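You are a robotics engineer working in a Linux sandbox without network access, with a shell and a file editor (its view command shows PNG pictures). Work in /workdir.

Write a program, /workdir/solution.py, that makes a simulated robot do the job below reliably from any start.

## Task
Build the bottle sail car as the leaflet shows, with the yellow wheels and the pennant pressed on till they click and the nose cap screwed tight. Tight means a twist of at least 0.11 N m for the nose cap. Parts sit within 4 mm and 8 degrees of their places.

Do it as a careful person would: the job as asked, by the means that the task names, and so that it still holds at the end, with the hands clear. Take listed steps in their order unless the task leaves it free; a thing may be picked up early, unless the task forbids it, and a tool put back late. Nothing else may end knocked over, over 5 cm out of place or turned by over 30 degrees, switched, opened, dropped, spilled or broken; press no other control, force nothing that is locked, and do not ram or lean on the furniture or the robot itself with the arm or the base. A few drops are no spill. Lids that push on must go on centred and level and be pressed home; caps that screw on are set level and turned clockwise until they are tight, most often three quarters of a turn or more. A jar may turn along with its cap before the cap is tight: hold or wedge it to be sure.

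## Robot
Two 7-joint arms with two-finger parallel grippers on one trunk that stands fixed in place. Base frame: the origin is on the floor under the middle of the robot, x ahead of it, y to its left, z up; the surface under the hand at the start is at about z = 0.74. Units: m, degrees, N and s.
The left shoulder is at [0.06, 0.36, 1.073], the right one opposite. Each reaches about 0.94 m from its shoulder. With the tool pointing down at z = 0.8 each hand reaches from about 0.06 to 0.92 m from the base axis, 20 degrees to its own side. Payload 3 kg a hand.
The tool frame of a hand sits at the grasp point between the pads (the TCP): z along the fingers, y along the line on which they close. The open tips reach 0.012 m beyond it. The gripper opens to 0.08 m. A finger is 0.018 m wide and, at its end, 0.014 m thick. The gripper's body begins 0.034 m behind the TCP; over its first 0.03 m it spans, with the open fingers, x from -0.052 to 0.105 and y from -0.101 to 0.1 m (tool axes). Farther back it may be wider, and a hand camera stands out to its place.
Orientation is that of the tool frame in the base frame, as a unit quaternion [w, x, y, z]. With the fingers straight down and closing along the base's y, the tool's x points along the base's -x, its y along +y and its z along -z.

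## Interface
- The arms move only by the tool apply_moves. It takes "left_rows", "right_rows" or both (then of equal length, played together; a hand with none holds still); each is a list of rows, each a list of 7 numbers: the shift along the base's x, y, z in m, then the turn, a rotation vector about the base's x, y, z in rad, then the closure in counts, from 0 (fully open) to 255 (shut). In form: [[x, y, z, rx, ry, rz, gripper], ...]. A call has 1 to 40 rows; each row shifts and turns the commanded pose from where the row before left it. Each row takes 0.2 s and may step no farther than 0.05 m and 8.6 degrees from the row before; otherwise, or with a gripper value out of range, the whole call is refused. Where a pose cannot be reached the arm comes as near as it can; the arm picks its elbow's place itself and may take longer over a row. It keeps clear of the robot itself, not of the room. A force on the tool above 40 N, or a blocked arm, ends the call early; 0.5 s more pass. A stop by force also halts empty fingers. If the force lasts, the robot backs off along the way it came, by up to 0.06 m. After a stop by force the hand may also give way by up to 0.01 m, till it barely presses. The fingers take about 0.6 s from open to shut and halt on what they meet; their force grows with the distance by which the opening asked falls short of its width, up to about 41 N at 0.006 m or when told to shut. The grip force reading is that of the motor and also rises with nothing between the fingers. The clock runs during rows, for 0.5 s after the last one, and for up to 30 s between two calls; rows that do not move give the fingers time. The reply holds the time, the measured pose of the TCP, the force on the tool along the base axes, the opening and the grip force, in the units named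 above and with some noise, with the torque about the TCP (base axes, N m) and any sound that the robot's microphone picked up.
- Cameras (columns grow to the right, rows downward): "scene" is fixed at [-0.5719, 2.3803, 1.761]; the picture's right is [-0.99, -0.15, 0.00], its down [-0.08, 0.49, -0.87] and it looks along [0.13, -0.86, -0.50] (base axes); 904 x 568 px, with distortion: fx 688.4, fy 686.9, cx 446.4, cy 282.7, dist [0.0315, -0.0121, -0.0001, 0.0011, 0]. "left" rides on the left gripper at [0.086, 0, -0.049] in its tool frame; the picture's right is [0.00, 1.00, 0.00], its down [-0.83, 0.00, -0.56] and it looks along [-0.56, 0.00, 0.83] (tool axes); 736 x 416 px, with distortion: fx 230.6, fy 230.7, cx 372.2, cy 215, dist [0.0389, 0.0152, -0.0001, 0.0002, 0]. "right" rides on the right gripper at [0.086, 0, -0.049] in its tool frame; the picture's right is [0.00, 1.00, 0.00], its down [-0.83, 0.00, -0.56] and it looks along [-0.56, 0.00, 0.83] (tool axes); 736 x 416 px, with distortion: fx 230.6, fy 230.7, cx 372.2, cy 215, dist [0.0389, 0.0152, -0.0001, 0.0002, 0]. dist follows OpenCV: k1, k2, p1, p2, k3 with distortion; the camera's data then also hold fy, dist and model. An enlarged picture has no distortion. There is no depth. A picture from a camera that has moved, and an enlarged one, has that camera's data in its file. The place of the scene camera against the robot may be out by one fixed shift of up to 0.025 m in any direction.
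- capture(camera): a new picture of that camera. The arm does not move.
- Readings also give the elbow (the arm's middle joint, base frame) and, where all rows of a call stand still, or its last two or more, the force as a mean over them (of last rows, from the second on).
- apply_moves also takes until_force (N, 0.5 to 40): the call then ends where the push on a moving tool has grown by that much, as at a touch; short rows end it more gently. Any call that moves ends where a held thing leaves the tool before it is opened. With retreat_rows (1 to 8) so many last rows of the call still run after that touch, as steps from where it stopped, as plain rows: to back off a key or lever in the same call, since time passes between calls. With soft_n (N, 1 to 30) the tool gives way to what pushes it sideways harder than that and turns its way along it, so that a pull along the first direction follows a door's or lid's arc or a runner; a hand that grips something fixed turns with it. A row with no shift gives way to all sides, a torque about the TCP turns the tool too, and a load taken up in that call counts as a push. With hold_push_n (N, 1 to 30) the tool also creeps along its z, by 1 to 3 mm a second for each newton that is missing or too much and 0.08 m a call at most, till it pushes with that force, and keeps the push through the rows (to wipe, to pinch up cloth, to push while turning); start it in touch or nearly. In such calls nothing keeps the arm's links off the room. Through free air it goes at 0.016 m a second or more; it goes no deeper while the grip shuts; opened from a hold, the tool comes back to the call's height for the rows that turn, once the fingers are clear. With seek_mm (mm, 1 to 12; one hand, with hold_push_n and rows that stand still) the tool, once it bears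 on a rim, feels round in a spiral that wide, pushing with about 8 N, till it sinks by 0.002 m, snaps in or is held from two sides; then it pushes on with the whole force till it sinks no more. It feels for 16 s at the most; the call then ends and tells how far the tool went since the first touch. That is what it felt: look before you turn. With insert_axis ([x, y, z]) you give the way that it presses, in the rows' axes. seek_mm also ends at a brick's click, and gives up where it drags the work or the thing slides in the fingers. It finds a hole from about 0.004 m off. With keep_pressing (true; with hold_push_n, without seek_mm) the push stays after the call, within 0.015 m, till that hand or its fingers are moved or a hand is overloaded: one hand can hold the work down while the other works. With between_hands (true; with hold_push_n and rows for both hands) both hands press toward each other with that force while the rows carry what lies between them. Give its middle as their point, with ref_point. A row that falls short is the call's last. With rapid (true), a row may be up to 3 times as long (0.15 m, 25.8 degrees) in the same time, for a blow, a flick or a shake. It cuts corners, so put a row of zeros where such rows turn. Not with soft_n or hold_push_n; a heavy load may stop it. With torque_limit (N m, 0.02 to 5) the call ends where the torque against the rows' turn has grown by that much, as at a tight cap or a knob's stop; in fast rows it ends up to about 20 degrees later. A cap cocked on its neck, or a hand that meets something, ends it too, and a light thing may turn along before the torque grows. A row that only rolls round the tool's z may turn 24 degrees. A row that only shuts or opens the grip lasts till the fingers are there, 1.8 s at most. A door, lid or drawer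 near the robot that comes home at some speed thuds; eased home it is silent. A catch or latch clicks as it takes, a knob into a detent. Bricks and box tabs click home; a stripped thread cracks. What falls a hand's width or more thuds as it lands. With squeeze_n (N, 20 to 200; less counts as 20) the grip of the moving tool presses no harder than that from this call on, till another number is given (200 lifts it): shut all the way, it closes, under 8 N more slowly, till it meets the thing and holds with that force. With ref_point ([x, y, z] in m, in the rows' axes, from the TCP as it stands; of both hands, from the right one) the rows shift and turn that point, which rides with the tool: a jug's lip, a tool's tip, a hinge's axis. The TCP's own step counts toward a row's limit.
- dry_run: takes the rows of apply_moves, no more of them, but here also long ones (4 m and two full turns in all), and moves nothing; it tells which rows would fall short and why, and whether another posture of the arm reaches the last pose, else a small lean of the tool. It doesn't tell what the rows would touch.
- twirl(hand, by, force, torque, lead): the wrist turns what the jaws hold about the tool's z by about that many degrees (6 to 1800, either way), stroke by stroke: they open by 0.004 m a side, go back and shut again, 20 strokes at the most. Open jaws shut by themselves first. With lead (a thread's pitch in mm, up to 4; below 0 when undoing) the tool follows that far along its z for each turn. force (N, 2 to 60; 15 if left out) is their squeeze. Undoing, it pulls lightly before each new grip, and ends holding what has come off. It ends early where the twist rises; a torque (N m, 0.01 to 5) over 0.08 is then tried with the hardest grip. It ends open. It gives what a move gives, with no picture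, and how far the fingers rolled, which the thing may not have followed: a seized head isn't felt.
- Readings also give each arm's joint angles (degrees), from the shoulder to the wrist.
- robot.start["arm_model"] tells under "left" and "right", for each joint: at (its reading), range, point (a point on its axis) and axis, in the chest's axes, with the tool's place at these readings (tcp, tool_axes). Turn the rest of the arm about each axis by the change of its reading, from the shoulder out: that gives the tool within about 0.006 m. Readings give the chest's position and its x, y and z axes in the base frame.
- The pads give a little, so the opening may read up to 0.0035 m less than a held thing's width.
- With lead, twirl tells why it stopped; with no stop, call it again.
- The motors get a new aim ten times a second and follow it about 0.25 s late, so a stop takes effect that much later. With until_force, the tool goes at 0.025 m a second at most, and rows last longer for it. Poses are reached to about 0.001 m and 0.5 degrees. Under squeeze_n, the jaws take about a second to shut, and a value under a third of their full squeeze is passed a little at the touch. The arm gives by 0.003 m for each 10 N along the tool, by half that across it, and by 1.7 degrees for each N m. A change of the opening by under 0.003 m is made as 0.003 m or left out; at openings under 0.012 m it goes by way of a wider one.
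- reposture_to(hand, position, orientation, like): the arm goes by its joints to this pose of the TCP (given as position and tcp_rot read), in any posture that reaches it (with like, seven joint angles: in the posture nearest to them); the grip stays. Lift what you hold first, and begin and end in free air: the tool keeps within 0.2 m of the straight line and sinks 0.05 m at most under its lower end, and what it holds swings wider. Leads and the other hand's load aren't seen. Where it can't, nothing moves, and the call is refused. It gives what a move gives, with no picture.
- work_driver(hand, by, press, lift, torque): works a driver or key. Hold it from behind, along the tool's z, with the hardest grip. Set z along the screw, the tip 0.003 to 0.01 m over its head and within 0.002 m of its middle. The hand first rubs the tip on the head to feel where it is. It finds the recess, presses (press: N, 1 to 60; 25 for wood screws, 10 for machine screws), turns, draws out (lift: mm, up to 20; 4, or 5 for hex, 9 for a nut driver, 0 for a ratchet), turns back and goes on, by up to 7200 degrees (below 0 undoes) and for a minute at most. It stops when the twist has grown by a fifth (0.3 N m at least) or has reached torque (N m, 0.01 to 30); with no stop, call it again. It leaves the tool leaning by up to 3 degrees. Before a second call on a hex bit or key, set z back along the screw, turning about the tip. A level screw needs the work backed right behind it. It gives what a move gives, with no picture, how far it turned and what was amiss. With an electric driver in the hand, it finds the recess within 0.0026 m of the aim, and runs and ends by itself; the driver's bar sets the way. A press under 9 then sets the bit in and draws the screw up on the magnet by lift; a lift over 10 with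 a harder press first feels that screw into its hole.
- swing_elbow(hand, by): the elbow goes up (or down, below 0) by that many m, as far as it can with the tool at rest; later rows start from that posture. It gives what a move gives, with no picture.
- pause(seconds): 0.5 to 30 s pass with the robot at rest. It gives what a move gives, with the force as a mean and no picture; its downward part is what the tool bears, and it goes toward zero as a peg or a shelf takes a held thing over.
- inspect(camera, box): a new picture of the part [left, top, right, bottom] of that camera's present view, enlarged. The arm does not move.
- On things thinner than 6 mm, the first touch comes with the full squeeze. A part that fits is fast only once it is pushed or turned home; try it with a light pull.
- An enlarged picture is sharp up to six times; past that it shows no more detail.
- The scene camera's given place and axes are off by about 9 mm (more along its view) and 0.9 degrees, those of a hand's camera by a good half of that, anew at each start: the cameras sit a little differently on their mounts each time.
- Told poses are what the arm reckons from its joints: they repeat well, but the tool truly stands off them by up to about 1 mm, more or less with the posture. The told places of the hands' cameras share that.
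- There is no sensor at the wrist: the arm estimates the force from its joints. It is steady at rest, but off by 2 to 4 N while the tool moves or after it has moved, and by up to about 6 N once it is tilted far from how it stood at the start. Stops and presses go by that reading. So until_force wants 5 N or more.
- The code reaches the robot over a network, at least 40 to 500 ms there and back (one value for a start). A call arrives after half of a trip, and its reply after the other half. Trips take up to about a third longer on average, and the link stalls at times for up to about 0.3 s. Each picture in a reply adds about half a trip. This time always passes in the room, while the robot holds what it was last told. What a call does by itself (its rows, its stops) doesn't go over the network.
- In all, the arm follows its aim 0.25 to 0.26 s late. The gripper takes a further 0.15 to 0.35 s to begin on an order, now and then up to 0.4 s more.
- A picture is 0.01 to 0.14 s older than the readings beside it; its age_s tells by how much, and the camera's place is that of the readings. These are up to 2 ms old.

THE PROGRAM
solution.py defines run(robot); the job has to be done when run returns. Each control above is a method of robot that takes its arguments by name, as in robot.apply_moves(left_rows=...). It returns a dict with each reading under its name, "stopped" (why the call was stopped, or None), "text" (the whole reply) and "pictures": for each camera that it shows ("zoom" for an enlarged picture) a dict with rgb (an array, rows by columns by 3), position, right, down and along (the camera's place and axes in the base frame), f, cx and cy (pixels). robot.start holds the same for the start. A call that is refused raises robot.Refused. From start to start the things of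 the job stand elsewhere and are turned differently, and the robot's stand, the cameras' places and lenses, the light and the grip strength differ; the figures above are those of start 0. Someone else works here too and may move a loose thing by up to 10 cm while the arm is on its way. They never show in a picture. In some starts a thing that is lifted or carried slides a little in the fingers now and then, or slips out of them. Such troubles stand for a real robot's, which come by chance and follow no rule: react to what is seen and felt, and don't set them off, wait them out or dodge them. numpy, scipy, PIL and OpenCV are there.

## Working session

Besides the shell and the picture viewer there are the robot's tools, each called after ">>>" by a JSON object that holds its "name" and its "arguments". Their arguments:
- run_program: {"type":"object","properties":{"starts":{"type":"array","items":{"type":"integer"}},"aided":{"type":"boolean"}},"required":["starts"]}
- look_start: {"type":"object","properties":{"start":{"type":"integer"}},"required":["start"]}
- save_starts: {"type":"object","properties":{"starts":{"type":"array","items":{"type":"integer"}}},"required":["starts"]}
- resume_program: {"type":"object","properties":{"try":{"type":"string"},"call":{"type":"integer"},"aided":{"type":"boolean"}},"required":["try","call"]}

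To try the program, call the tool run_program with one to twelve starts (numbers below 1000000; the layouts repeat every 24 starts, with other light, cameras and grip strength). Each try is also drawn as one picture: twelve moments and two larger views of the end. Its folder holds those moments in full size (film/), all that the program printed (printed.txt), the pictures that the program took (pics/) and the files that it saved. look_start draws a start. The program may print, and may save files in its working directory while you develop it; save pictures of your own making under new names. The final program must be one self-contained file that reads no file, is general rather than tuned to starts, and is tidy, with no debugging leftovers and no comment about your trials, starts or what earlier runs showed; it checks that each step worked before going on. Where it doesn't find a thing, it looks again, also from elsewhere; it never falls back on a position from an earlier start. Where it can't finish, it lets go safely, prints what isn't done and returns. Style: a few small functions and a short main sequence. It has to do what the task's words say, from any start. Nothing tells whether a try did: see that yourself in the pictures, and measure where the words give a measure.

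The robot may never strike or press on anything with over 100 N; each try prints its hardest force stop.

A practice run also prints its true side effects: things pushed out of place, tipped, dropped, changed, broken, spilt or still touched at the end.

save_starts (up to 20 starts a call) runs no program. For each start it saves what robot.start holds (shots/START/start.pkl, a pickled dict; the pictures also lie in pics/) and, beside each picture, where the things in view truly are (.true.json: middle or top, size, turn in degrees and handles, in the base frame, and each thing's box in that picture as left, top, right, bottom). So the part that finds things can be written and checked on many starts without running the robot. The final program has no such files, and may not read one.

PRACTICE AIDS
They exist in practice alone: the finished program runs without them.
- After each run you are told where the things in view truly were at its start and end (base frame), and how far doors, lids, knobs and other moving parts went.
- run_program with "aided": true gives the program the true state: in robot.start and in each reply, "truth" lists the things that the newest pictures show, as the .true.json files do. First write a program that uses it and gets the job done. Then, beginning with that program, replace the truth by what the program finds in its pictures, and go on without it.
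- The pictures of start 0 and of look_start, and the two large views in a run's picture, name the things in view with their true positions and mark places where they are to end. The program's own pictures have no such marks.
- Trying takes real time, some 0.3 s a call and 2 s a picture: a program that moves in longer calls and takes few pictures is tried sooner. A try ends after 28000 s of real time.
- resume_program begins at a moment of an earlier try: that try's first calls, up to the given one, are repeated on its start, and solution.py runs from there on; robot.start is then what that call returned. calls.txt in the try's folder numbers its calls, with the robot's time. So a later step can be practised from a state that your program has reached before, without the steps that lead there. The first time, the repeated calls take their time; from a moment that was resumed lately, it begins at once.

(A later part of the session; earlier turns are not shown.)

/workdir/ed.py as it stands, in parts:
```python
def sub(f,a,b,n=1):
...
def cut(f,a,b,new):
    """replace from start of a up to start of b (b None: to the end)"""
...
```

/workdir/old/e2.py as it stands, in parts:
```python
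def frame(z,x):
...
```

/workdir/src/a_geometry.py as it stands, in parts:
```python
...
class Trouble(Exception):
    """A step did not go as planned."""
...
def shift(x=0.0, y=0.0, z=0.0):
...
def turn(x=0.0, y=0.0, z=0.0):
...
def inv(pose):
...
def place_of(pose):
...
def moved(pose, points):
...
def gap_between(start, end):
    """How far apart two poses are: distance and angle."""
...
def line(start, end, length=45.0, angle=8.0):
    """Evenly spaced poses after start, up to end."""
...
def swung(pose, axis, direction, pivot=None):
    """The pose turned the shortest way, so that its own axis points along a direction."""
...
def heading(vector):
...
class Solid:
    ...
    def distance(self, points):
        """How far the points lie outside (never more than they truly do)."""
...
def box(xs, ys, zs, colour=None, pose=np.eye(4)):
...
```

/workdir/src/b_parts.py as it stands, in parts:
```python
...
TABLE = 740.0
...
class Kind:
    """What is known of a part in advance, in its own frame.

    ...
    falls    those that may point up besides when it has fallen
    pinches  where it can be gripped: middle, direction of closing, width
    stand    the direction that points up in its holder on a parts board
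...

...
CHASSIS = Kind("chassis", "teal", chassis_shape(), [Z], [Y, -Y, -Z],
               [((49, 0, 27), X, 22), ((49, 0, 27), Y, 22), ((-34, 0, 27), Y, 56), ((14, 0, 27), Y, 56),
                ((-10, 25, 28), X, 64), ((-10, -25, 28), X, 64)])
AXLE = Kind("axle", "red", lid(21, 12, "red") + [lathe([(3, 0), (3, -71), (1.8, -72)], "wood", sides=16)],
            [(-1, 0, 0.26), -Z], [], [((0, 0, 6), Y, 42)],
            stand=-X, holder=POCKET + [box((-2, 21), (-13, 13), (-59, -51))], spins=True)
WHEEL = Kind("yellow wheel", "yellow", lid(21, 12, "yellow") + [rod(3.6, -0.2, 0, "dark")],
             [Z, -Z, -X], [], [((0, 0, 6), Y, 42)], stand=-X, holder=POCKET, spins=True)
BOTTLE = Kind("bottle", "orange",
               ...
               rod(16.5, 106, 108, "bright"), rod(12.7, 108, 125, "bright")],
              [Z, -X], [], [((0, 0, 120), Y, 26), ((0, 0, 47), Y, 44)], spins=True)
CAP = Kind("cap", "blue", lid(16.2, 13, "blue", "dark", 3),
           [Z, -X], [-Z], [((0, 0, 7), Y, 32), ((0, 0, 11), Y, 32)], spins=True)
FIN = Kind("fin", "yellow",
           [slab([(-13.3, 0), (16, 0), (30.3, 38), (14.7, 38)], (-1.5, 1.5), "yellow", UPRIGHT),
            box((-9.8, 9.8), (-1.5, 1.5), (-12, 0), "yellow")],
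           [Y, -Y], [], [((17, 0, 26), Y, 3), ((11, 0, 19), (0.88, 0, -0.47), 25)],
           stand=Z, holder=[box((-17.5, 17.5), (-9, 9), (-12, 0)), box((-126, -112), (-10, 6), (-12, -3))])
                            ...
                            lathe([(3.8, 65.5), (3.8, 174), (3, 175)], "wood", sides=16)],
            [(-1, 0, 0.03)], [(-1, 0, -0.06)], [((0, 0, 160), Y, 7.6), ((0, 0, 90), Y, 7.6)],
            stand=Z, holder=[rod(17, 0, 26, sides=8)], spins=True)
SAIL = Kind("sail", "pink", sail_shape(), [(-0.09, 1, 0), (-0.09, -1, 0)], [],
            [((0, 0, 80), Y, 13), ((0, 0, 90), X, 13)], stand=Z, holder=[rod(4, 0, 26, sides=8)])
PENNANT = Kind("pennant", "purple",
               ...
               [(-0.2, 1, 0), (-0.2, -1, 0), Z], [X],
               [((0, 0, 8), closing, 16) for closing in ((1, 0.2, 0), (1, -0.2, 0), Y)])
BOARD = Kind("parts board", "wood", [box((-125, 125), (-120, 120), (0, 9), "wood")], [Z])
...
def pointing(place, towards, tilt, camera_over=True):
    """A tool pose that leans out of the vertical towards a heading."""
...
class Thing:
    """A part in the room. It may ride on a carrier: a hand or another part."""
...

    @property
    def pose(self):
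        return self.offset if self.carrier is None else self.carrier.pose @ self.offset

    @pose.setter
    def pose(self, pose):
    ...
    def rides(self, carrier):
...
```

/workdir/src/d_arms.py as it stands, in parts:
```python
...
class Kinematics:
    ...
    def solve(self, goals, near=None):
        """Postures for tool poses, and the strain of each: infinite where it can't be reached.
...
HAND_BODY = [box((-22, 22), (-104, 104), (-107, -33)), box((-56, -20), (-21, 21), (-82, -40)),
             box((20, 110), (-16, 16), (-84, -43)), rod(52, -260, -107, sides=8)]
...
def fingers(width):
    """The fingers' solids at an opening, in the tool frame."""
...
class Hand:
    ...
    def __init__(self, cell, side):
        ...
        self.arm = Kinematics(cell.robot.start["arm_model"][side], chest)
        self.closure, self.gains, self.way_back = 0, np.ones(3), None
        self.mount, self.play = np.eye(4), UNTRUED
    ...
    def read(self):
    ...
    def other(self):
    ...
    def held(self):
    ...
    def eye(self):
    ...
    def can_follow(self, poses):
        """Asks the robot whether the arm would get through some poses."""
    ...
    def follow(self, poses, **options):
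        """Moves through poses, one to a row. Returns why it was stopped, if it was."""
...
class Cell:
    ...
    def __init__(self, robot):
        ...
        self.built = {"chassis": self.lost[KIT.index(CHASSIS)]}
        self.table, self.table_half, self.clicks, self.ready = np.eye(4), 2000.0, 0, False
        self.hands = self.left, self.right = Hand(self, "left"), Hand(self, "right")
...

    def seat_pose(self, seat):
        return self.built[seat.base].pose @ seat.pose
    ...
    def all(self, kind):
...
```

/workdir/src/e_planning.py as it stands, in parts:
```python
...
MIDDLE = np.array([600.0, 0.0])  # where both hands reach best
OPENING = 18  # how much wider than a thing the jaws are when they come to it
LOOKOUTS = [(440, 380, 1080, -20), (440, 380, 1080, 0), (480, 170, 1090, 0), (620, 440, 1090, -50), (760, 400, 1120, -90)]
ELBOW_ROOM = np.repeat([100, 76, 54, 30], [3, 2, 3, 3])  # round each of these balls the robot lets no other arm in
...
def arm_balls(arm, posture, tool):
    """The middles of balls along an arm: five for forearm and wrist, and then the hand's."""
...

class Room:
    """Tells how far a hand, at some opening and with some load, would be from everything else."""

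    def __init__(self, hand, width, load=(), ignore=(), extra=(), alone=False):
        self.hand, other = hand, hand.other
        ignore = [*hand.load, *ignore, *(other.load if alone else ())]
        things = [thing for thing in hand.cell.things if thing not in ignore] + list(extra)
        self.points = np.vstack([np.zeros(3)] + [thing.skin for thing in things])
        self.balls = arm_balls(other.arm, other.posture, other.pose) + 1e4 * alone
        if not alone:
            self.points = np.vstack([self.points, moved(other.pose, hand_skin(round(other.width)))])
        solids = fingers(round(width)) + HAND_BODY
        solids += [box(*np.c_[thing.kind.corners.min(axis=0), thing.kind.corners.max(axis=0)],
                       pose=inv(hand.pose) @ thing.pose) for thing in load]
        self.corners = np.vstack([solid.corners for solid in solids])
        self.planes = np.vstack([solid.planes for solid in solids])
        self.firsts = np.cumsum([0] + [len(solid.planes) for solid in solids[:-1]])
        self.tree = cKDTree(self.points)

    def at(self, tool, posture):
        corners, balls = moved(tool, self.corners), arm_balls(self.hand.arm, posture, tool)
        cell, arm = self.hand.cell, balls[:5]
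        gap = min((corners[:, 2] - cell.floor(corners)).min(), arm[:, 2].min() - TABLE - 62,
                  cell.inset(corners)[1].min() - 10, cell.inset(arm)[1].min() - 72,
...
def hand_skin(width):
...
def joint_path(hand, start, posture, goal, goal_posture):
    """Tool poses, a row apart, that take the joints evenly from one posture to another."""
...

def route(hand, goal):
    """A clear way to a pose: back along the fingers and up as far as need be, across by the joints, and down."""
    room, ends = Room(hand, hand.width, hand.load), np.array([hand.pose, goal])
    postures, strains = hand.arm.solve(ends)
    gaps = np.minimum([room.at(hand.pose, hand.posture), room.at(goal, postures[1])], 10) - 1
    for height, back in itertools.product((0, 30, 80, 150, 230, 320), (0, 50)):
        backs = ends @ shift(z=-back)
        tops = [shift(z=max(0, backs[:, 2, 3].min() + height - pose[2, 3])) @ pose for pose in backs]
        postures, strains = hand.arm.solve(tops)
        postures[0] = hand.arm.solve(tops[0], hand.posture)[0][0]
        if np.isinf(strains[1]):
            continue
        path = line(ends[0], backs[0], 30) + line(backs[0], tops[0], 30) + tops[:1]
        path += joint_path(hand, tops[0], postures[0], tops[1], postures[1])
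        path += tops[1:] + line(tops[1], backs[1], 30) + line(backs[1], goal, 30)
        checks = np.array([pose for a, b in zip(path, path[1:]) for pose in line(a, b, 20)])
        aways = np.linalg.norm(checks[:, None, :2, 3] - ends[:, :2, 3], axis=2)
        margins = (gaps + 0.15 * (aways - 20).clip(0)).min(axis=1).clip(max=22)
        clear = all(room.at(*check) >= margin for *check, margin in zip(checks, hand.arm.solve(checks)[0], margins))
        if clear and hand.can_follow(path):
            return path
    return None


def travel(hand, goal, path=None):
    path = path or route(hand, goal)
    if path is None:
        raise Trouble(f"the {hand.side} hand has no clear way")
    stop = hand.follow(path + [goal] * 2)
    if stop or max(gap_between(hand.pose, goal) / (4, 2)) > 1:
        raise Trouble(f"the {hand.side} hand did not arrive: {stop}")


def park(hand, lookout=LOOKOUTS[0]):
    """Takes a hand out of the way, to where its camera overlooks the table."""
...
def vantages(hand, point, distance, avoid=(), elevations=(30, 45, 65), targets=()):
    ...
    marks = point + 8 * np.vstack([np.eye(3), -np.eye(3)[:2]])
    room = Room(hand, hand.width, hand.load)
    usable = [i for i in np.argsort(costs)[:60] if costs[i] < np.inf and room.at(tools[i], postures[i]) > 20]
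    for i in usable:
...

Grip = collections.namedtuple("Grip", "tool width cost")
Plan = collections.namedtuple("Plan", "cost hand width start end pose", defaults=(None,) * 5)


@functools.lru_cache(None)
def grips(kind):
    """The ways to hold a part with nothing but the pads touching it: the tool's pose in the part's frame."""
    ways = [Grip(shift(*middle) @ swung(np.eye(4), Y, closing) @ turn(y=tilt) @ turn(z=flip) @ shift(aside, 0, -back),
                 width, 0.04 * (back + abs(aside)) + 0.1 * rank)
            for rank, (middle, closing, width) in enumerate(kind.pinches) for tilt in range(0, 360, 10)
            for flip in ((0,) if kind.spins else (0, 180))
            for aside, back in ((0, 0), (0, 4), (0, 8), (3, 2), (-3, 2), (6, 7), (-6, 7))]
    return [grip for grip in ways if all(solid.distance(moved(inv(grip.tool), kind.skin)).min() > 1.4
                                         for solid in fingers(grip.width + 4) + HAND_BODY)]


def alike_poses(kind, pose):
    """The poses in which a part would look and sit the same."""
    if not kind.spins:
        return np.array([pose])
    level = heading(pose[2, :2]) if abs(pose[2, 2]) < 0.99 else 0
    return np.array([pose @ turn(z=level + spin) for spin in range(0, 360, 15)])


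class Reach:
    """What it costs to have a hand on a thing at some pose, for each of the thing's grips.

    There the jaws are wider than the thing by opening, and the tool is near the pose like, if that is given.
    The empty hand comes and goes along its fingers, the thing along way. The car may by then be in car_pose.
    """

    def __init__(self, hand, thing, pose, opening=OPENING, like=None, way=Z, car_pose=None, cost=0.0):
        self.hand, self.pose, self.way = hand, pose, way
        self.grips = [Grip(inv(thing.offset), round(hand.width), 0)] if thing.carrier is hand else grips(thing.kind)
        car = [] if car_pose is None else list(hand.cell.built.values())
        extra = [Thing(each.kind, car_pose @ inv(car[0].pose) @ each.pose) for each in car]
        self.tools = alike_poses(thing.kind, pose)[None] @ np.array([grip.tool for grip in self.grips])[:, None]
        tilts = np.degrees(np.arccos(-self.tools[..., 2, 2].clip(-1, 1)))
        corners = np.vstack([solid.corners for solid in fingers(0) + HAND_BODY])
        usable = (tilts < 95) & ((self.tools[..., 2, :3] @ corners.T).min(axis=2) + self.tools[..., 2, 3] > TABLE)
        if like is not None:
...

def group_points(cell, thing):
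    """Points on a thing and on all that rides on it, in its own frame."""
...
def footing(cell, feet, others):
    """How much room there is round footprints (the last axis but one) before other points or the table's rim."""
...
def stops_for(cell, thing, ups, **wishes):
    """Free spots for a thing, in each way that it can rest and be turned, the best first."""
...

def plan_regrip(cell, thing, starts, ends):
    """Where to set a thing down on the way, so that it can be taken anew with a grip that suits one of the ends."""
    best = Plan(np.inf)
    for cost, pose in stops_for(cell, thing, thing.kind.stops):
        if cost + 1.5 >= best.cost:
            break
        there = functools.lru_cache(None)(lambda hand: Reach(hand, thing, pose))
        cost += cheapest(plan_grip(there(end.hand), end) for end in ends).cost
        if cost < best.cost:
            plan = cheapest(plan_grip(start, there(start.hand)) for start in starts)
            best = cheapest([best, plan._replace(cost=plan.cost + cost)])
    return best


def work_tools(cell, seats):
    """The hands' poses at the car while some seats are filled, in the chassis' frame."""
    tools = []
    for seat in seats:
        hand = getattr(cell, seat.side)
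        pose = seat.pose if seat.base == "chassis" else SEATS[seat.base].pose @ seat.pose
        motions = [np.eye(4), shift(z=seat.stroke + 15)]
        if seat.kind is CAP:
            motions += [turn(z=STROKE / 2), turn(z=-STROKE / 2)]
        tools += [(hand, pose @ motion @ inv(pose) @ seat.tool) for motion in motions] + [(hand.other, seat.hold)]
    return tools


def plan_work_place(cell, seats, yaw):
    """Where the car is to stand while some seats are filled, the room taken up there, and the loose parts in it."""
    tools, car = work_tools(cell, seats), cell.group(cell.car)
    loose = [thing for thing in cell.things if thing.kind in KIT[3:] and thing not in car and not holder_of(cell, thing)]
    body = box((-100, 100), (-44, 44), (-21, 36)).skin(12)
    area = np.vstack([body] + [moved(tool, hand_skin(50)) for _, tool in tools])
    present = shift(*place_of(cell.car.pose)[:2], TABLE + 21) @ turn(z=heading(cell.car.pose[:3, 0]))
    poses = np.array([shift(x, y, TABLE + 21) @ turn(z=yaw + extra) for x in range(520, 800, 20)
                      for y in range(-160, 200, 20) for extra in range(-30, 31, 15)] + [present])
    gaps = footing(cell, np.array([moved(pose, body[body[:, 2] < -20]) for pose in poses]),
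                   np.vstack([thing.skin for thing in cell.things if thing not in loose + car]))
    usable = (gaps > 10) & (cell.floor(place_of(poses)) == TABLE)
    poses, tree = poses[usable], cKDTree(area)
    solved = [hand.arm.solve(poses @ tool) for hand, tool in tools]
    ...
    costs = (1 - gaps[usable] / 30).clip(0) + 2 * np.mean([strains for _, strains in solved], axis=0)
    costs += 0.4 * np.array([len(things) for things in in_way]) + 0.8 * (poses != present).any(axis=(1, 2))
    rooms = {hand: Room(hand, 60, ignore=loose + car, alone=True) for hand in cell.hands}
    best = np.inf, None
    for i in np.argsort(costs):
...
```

View /workdir/runs/025_start104/film.png

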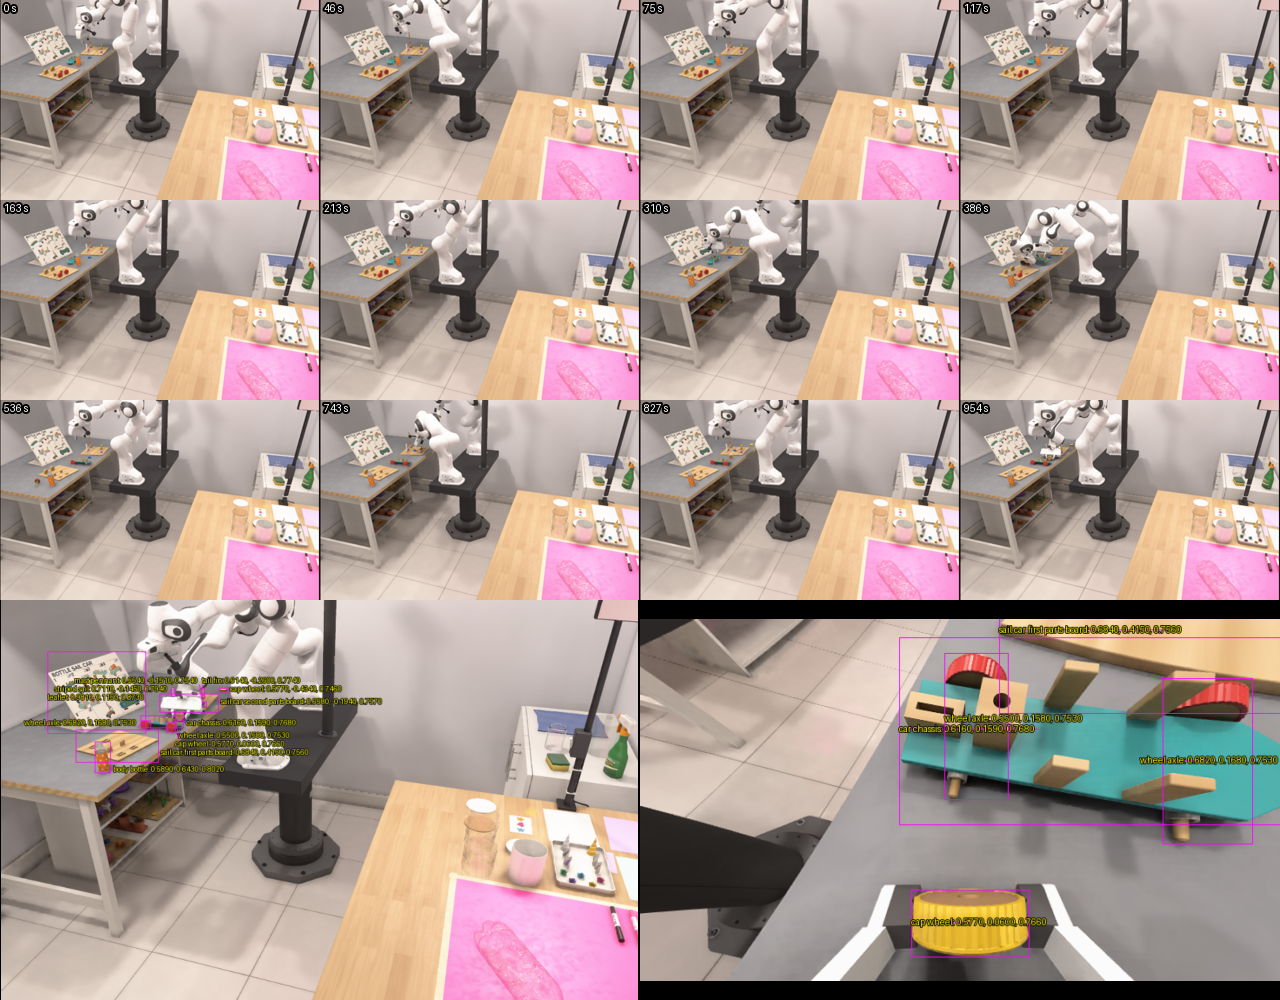

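```bash
cd /workdir && cat ed.py
cat > /tmp/p1.py <<'E'
exec(open('/workdir/ed.py').read())
cut('e','class Room:','    def at(self, tool, posture):','''class Room:
    """Tells how far a hand, at some opening and with some load, would be from everything else.

    beside is the stance of the other arm, or None if that arm will be out of the way.
    """

    def __init__(self, hand, width, beside, load=(), ignore=(), extra=()):
        ignore = [*hand.load, *ignore, *(() if beside else hand.other.load)]
        things = [thing for thing in hand.cell.things if thing not in ignore] + list(extra)
        self.hand, self.balls = hand, np.full((len(ELBOW_ROOM), 3), 1e4)
        self.points = np.vstack([np.zeros(3)] + [thing.skin for thing in things])
        if beside:
            self.balls = arm_balls(hand.other.arm, beside.posture, beside.pose)
            self.points = np.vstack([self.points, moved(beside.pose, hand_skin(round(beside.width)))])
        solids = fingers(round(width)) + HAND_BODY
        solids += [box(*np.c_[thing.kind.corners.min(axis=0), thing.kind.corners.max(axis=0)],
                       pose=inv(hand.pose) @ thing.pose) for thing in load]
        self.corners = np.vstack([solid.corners for solid in solids])
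        self.planes = np.vstack([solid.planes for solid in solids])
        self.firsts = np.cumsum([0] + [len(solid.planes) for solid in solids[:-1]])
        self.tree = cKDTree(self.points)

''')
cut('e','def route(hand, goal):','def park(','''def route(hand, goal):
    """A clear way to a pose: back along the fingers and up as far as need be, across by the joints, and down."""
    room, ends = Room(hand, hand.width, hand.other, hand.load), np.array([hand.pose, goal])
    gaps = np.minimum([room.at(hand.pose, hand.posture), room.at(goal, hand.arm.solve(goal)[0][0])], 10) - 1
    for berth, height, back in itertools.product((22, 6), (0, 30, 80, 150, 230, 320), (0, 50)):
        backs = ends @ shift(z=-back)
        tops = [shift(z=max(0, backs[:, 2, 3].min() + height - pose[2, 3])) @ pose for pose in backs]
        postures, strains = hand.arm.solve(tops)
        postures[0] = hand.arm.solve(tops[0], hand.posture)[0][0]
        if np.isinf(strains[1]) or gaps[1] < -3:
            continue
        path = line(ends[0], backs[0], 30) + line(backs[0], tops[0], 30) + tops[:1]
        path += joint_path(hand, tops[0], postures[0], tops[1], postures[1])
        path += tops[1:] + line(tops[1], backs[1], 30) + line(backs[1], goal, 30)
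        checks = np.array([pose for a, b in zip(path, path[1:]) for pose in line(a, b, 20)])
        aways = np.linalg.norm(checks[:, None, :2, 3] - ends[:, :2, 3], axis=2)
        margins = (gaps + 0.15 * (aways - 20).clip(0)).min(axis=1).clip(max=berth)
        clear = all(room.at(*check) >= margin for *check, margin in zip(checks, hand.arm.solve(checks)[0], margins))
        if clear and hand.can_follow(path):
            return path
    return None


def travel(hand, goal, path=None):
    path = path or route(hand, goal)
    stop = hand.follow(path + [goal] * 2) if path else "there is no clear way"
    if stop or max(gap_between(hand.pose, goal) / (4, 2)) > 1:
        hand.shunned.append(goal)
        raise Trouble(f"the {hand.side} hand did not arrive: {stop}")


''')
sub('e','room = Room(hand, hand.width, hand.load)\n    usable','room = Room(hand, hand.width, hand.other, hand.load)\n    usable')
cut('e','Grip = collections','def group_points(','''Grip = collections.namedtuple("Grip", "tool width cost")
Stance = collections.namedtuple("Stance", "pose posture width")
Plan = collections.namedtuple("Plan", "cost hand width opening start end goal", defaults=(None,) * 6)


@functools.lru_cache(None)
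def grips(kind):
    """The ways to hold a part with nothing but the pads touching it: the tool's pose in the part's frame."""
    offsets = np.array([(0, 0), (0, 4), (0, 8), (3, 2), (-3, 2), (6, 7), (-6, 7), (0, 11.5 if kind is FIN else 10)])
    shifts, ways = np.c_[offsets[:, 0], 0 * offsets[:, 0], -offsets[:, 1]], []
    costs = 0.04 * np.abs(offsets).sum(axis=1) + (offsets[:, 1] > 8)
    for (middle, closing, width, cost), tilt, flip in itertools.product(
            kind.pinches, range(0, 360, 10), (0,) if kind.spins else (0, 180)):
        tool = shift(*middle) @ swung(np.eye(4), Y, closing) @ turn(y=tilt) @ turn(z=flip)
        skins = moved(inv(tool), kind.skin) - shifts[:, None]
        gaps = np.min([solid.distance(skins).min(axis=1) for solid in fingers(width + 4) + HAND_BODY], axis=0)
        ways += [Grip(tool @ shift(*shifts[i]), width, cost + costs[i]) for i in np.flatnonzero(gaps > 1.4)]
    return ways


def grips_on(thing):
    """The ways to hold a thing. If it is in a hand, the last one is the way it is held."""
    if not isinstance(thing.carrier, Hand):
        return grips(thing.kind)
    tool = inv(thing.offset)
    spin = turn(z=90 - heading(tool[:, 1])) if thing.kind.spins else np.eye(4)
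    return grips(thing.kind) + [Grip(spin @ tool, round(thing.carrier.width + 1), 0)]


def alike_poses(kind, pose):
    """The poses in which a part would look and sit the same."""
    if not kind.spins:
        return np.array([pose])
    level = heading(pose[2, :2]) if abs(pose[2, 2]) < 0.99 else 0
    return np.array([pose @ turn(z=level + spin) for spin in range(0, 360, 15)])


def apart(poses, pose):
    """The distances and the angles between many poses and one."""
    cosines = ((poses[..., :3, :3] * pose[:3, :3]).sum(axis=(-2, -1)) - 1) / 2
    return np.linalg.norm(place_of(poses) - place_of(pose), axis=-1), np.degrees(np.arccos(cosines.clip(-1, 1)))


def shyness(poses, shunned):
    """An extra cost for poses that are near ones where something went wrong."""
    return sum(1.5 * (distances < 60) * (angles < 14) for distances, angles in (apart(poses, pose) for pose in shunned))


class Reach:
    """What it costs to have a hand on a thing at some pose, for each of the thing's grips.

    There the jaws are wider than the thing by opening, and the tool is near the pose like, if that is given.
    The empty hand comes and goes along its fingers, the thing along way. The car may by then be in car_pose,
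    and the other arm in the stance beside.
    """

    def __init__(self, hand, thing, pose, opening=OPENING, like=None, way=45 * Z, car_pose=None, beside=None, cost=0.0):
        self.hand, self.pose, self.opening, self.way, self.grips = hand, pose, opening, way, grips_on(thing)
        self.tools = alike_poses(thing.kind, pose)[None] @ np.array([grip.tool for grip in self.grips])[:, None]
        tilts = np.degrees(np.arccos(-self.tools[..., 2, 2].clip(-1, 1)))
        corners = np.vstack([solid.corners for solid in fingers(min(grip.width for grip in self.grips)) + HAND_BODY])
        usable = (tilts < 95) & ((self.tools[..., 2, :3] @ corners.T).min(axis=2) + self.tools[..., 2, 3] > TABLE)
        costs = cost + 0.3 * (tilts / 45) ** 2 + 2 * self.tools[..., 2, 1] ** 2 + shyness(self.tools, hand.shunned)
        if like is not None:
            distances, angles = apart(self.tools, like)
            usable, costs = usable & (distances < 14) & (angles < 17), costs + (angles / 12) ** 2
        elif beside is None and hand.other.held not in (None, thing):
            beside = hand.other
        self.costs, self.unsolved = np.where(usable, costs, np.inf), usable
        self.postures = np.zeros((*tilts.shape, 7))
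        car = [] if car_pose is None else list(hand.cell.built.values())
        extra = [Thing(each.kind, car_pose @ inv(car[0].pose) @ each.pose) for each in car]
        self.rooms = functools.lru_cache(None)(lambda width: [
            Room(hand, min(80, width + opening), beside, ignore=[thing] + car, extra=extra + left)
            for left in ([Thing(thing.kind, pose)], [])])
        self.best = functools.lru_cache(None)(self.best)

    def least(self, wanted=False):
        """A lower bound on the cost of each grip. For the wanted grips it includes the arm's strain."""
        fresh = self.unsolved & np.reshape(wanted, (-1, 1))
        if fresh.any():
            self.postures[fresh], strains = self.hand.arm.solve(self.tools[fresh])
            self.costs[fresh] += strains
            self.unsolved &= ~fresh
        return self.costs.min(axis=1)

    def best(self, index):
        """The cost of a grip with the room round it taken into account, and the tool's pose for it."""
        best, (full, empty) = (np.inf, None), self.rooms(self.grips[index].width)
        for spin in np.argsort(self.costs[index]):
            cost, tool, posture = self.costs[index, spin], self.tools[index, spin], self.postures[index, spin]
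            if cost >= best[0]:
                break
            gap = full.at(tool, posture)
            cost += 0.25 * max(0, 4 - gap)
            if gap > 0.8 and cost < best[0] and all(
                    room.at(shift(*share * way) @ tool, posture) > 0.8 for share in (0.25, 0.55, 1)
                    for room, way in ((full, -45 * tool[:3, 2]), (empty, self.way))):
                best = cost, tool
        return best


class Holding:
    """The reach of a hand that has the thing already."""

    def __init__(self, hand):
        self.hand, self.opening, self.grips = hand, 0, grips_on(hand.held)

    def least(self, wanted=False):
        return np.r_[np.full(len(self.grips) - 1, np.inf), 0]

    def best(self, index):
        return 0, self.hand.pose


def plan_grip(starts, ends):
    """The cheapest grip that serves both at one of the starts and at one of the ends."""
    best = Plan(np.inf)
    for start, end in itertools.product(starts, ends):
        if start.hand is not end.hand:
            continue
        own = np.array([grip.cost for grip in start.grips])
        hopeful = own + start.least() + end.least() < best.cost
        hopeful &= own + start.least(hopeful) + end.least() < best.cost
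        bounds = own + start.least() + end.least(hopeful)
        for index in np.argsort(bounds):
            if bounds[index] >= best.cost:
                break
            if start.best(index)[0] < np.inf:
                (first, pick), (second, place) = start.best(index), end.best(index)
                if own[index] + first + second < best.cost:
                    best = Plan(own[index] + first + second, start.hand, start.grips[index].width, start.opening,
                                pick, place, end.pose)
    return best


def feasible(reaches):
    return any(plan_grip([reach], [reach]).hand for reach in reaches)


''')
cut('e','def plan_regrip(','def work_tools(','''def plan_regrip(cell, thing, starts, ends):
    """Where to set a thing down on the way, so that it can be taken anew with a grip that suits one of the ends."""
    best = Plan(np.inf)
    for cost, pose in stops_for(cell, thing, thing.kind.stops)[:90]:
        if cost + 1.5 >= best.cost:
            break
        there = [Reach(hand, thing, pose) for hand in {reach.hand for reach in starts + ends}]
        plan = plan_grip(starts, there)
        if cost + plan.cost < best.cost:
            cost += plan.cost + plan_grip(there, ends).cost
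            best = plan._replace(cost=cost) if cost < best.cost else best
    return best


def plan_meeting(cell, thing, starts, ends):
    """How to hold a thing up, so that the other hand can take it with a grip that suits one of the ends."""
    best = Plan(np.inf)
    givers = [start for start in starts if any(end.hand is start.hand.other for end in ends)]
    for up, yaw in itertools.product([X, -X, Z, -Z] + [Y, -Y] * (not thing.kind.spins), range(0, 360, 45)):
        pose = shift(*MEETING) @ turn(z=yaw) @ swung(np.eye(4), up, Z) @ shift(*-thing.kind.middle)
        for giver in {start.hand for start in givers}:
            plan = plan_grip(givers, [Reach(giver, thing, pose, 12)])
            if plan.cost + 1 < best.cost:
                stance = Stance(plan.end, giver.arm.solve(plan.end)[0][0], plan.width + 6)
                cost = plan.cost + plan_grip([Reach(giver.other, thing, pose, way=0 * Z, beside=stance)], ends).cost
                best = plan._replace(cost=cost) if cost < best.cost else best
    return best


def plan_rest(cell, thing, starts, near=MIDDLE):
    """Any place near another where a thing can be set down."""
    for _, pose in stops_for(cell, thing, [up for up, _ in thing.kind.rests[bool(thing.kind.holder):]], near=near)[:90]:
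        plan = plan_grip(starts, [Reach(hand, thing, pose, 12) for hand in {start.hand for start in starts}])
        if plan.hand:
            return plan
    return Plan(np.inf)


def plan_nudge(cell, thing):
    """A level stroke of the shut fingers that pushes a thing to where it has more room."""
    points, middle = thing.skin, moved(thing.pose, thing.kind.spot)
    others = np.vstack([other.skin for other in cell.things if other is not thing and not other.rides(thing)])
    strokes = []
    for towards in range(0, 360, 30):
        way, across = turn(z=towards)[:3, :2].T
        gaps = footing(cell, points + np.multiply.outer((15, 30, 50), way)[:, None], others)
        cost = np.linalg.norm((middle + 50 * way)[:2] - MIDDLE) / 100 - gaps.clip(max=40).sum() / 30
        path = points[np.abs((points - middle) @ across) < 10]
        behind = middle + (((path - middle) @ way).min() - 18) * way
        for hand, spin, tilt, z in itertools.product(
                cell.free_hands, range(0, 360, 90), (0, 25), np.arange(TABLE + 14, path[:, 2].max() + 10.5, 3)):
            start = pointing((*behind[:2], z), towards + spin, tilt)
            strokes.append((cost + (z - TABLE) / 20 + tilt / 50, hand, start, shift(*55 * way) @ start))
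    rooms = {hand: [Room(hand, 0, hand.other, ignore=left) for left in ([], [thing])] for hand in cell.free_hands}
    for cost, hand, start, end in sorted(strokes, key=lambda each: each[0] + shyness(each[2], each[1].shunned)):
        full, empty = rooms[hand]
        if all(empty.at(pose, hand.posture) > 1 for pose in [start] + line(start, end, 10)):
            tools = [start, shift(z=20) @ start, shift(z=45) @ start, end]
            postures, strains = hand.arm.solve(tools)
            if strains.max() < np.inf and all(full.at(*each) > 1 for each in zip(tools[:3], postures)):
                return Plan(cost, hand, start=start, end=end)
    return Plan(np.inf)


''')
sub('e','OPENING = 18  # how much wider than a thing the jaws are when they come to it','MEETING = (620, 0, 900)  # where one hand takes a thing from the other\nOPENING, NARROW = 18, 9  # how much wider than a thing the jaws are when they come to it')
sub('e','motions = [np.eye(4), shift(z=seat.stroke + 15)]','motions = [np.eye(4), shift(z=seat.stroke + 20)]')
sub('e',"+ 0.8 * (poses != present).any(axis=(1, 2))\n","+ 0.8 * (poses != present).any(axis=(1, 2))\n    costs += shyness(poses, cell.shunned)\n")
sub('e','Room(hand, 60, ignore=loose + car, alone=True)','Room(hand, 60, None, ignore=loose + car)')
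sub('d','self.closure, self.gains, self.way_back = 0, np.ones(3), None','self.closure, self.gains, self.way_back, self.shunned = 0, np.ones(3), None, []')
sub('d','self.table, self.table_half, self.clicks, self.ready = np.eye(4), 2000.0, 0, False','self.table, self.table_half, self.clicks, self.shunned, self.ready = np.eye(4), 2000.0, 0, [], False')
sub('d','''    def seat_pose(self, seat):''','''    @property
    def free_hands(self):
        return [hand for hand in self.hands if not hand.held]

    def seat_pose(self, seat):''')
# pinches with a cost each
sub('b','pinches  where it can be gripped: middle, direction of closing, width','pinches  where it can be gripped: middle, direction of closing, width, cost')
sub('b','''[((49, 0, 27), X, 22), ((49, 0, 27), Y, 22), ((-34, 0, 27), Y, 56), ((14, 0, 27), Y, 56),
                ((-10, 25, 28), X, 64), ((-10, -25, 28), X, 64)])''','''[((49, 0, 27), X, 22, 0), ((49, 0, 27), Y, 22, 0.1), ((-34, 0, 27), Y, 56, 0.2), ((14, 0, 27), Y, 56, 0.2),
                ((-10, 25, 28), X, 64, 0.4), ((-10, -25, 28), X, 64, 0.4), ((-10, 0, 7), Y, 56, 1)])''')
sub('b','[(-1, 0, 0.26), -Z], [], [((0, 0, 6), Y, 42)],','[(-1, 0, 0.26), -Z], [], [((0, 0, 6), Y, 42, 0), ((0, 0, -25), Y, 6, 1), ((0, 0, -55), Y, 6, 1.5)],')
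sub('b','[Z, -Z, -X], [], [((0, 0, 6), Y, 42)]','[Z, -Z, -X], [], [((0, 0, 6), Y, 42, 0)]')
sub('b','[((0, 0, 120), Y, 26), ((0, 0, 47), Y, 44)]','[((0, 0, 120), Y, 26, 0), ((0, 0, 47), Y, 44, 0.1), ((0, 0, 20), Y, 44, 1), ((0, 0, 75), Y, 44, 1)]')
sub('b','[((0, 0, 7), Y, 32), ((0, 0, 11), Y, 32)]','[((0, 0, 7), Y, 32, 0), ((0, 0, 11), Y, 32, 0.1)]')
sub('b','[((17, 0, 26), Y, 3), ((11, 0, 19), (0.88, 0, -0.47), 25)]','[((17, 0, 26), Y, 3, 0), ((0, 0, -11), X, 20, 0.5), ((11, 0, 19), (0.88, 0, -0.47), 25, 1)]')
sub('b','[((0, 0, 160), Y, 7.6), ((0, 0, 90), Y, 7.6)]','\n            [((0, 0, 160), Y, 7.6, 0), ((0, 0, 90), Y, 7.6, 0.1), ((0, 0, 125), Y, 7.6, 0.3), ((0, 0, 35), Y, 7.6, 1)]')
sub('b','[((0, 0, 80), Y, 13), ((0, 0, 90), X, 13)]','[((0, 0, 80), Y, 13, 0), ((0, 0, 90), X, 13, 0.1), ((0, 0, 45), Y, 13, 1), ((0, 0, 46), Z, 92, 9)][:3]')
sub('b','[((0, 0, 8), closing, 16) for closing in ((1, 0.2, 0), (1, -0.2, 0), Y)])','[((0, 0, 8), turn(z=angle)[:3, 0], 16, 0) for angle in (-70, -40, -12, 12, 40, 70, 90)]\n               + [((0, 0, 20), Z, 40, 2)])')
E
python /tmp/p1.py; grep -n "SAIL = " -A2 src/b_parts.py; grep -n "MAST = " -A5 src/b_parts.py
```

```text
def sub(f,a,b,n=1):
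    import glob
    f=glob.glob(f'/workdir/src/{f}_*.py')[0] if len(f)==1 else f
    s=open(f).read(); assert s.count(a)>=1,(f,a); open(f,'w').write(s.replace(a,b) if n==0 else s.replace(a,b,n))
def cut(f,a,b,new):
    """replace from start of a up to start of b (b None: to the end)"""
    import glob
    f=glob.glob(f'/workdir/src/{f}_*.py')[0] if len(f)==1 else f
    s=open(f).read(); i=s.index(a); j=len(s) if b is None else s.index(b,i+1); open(f,'w').write(s[:i]+new+s[j:])
87:SAIL = Kind("sail", "pink", sail_shape(), [(-0.09, 1, 0), (-0.09, -1, 0)], [],
88-            [((0, 0, 80), Y, 13, 0), ((0, 0, 90), X, 13, 0.1), ((0, 0, 45), Y, 13, 1), ((0, 0, 46), Z, 92, 9)][:3], stand=Z, holder=[rod(4, 0, 26, sides=8)])
89-PENNANT = Kind("pennant", "purple",
82:MAST = Kind("mast", "red", [rod(3.8, 0, 60, "wood", sides=16), rod(7.3, 59, 66.5, "red"),
83-                            lathe([(3.8, 65.5), (3.8, 174), (3, 175)], "wood", sides=16)],
84-            [(-1, 0, 0.03)], [(-1, 0, -0.06)], 
85-            [((0, 0, 160), Y, 7.6, 0), ((0, 0, 90), Y, 7.6, 0.1), ((0, 0, 125), Y, 7.6, 0.3), ((0, 0, 35), Y, 7.6, 1)],
86-            stand=Z, holder=[rod(17, 0, 26, sides=8)], spins=True)
87-SAIL = Kind("sail", "pink", sail_shape(), [(-0.09, 1, 0), (-0.09, -1, 0)], [],
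```

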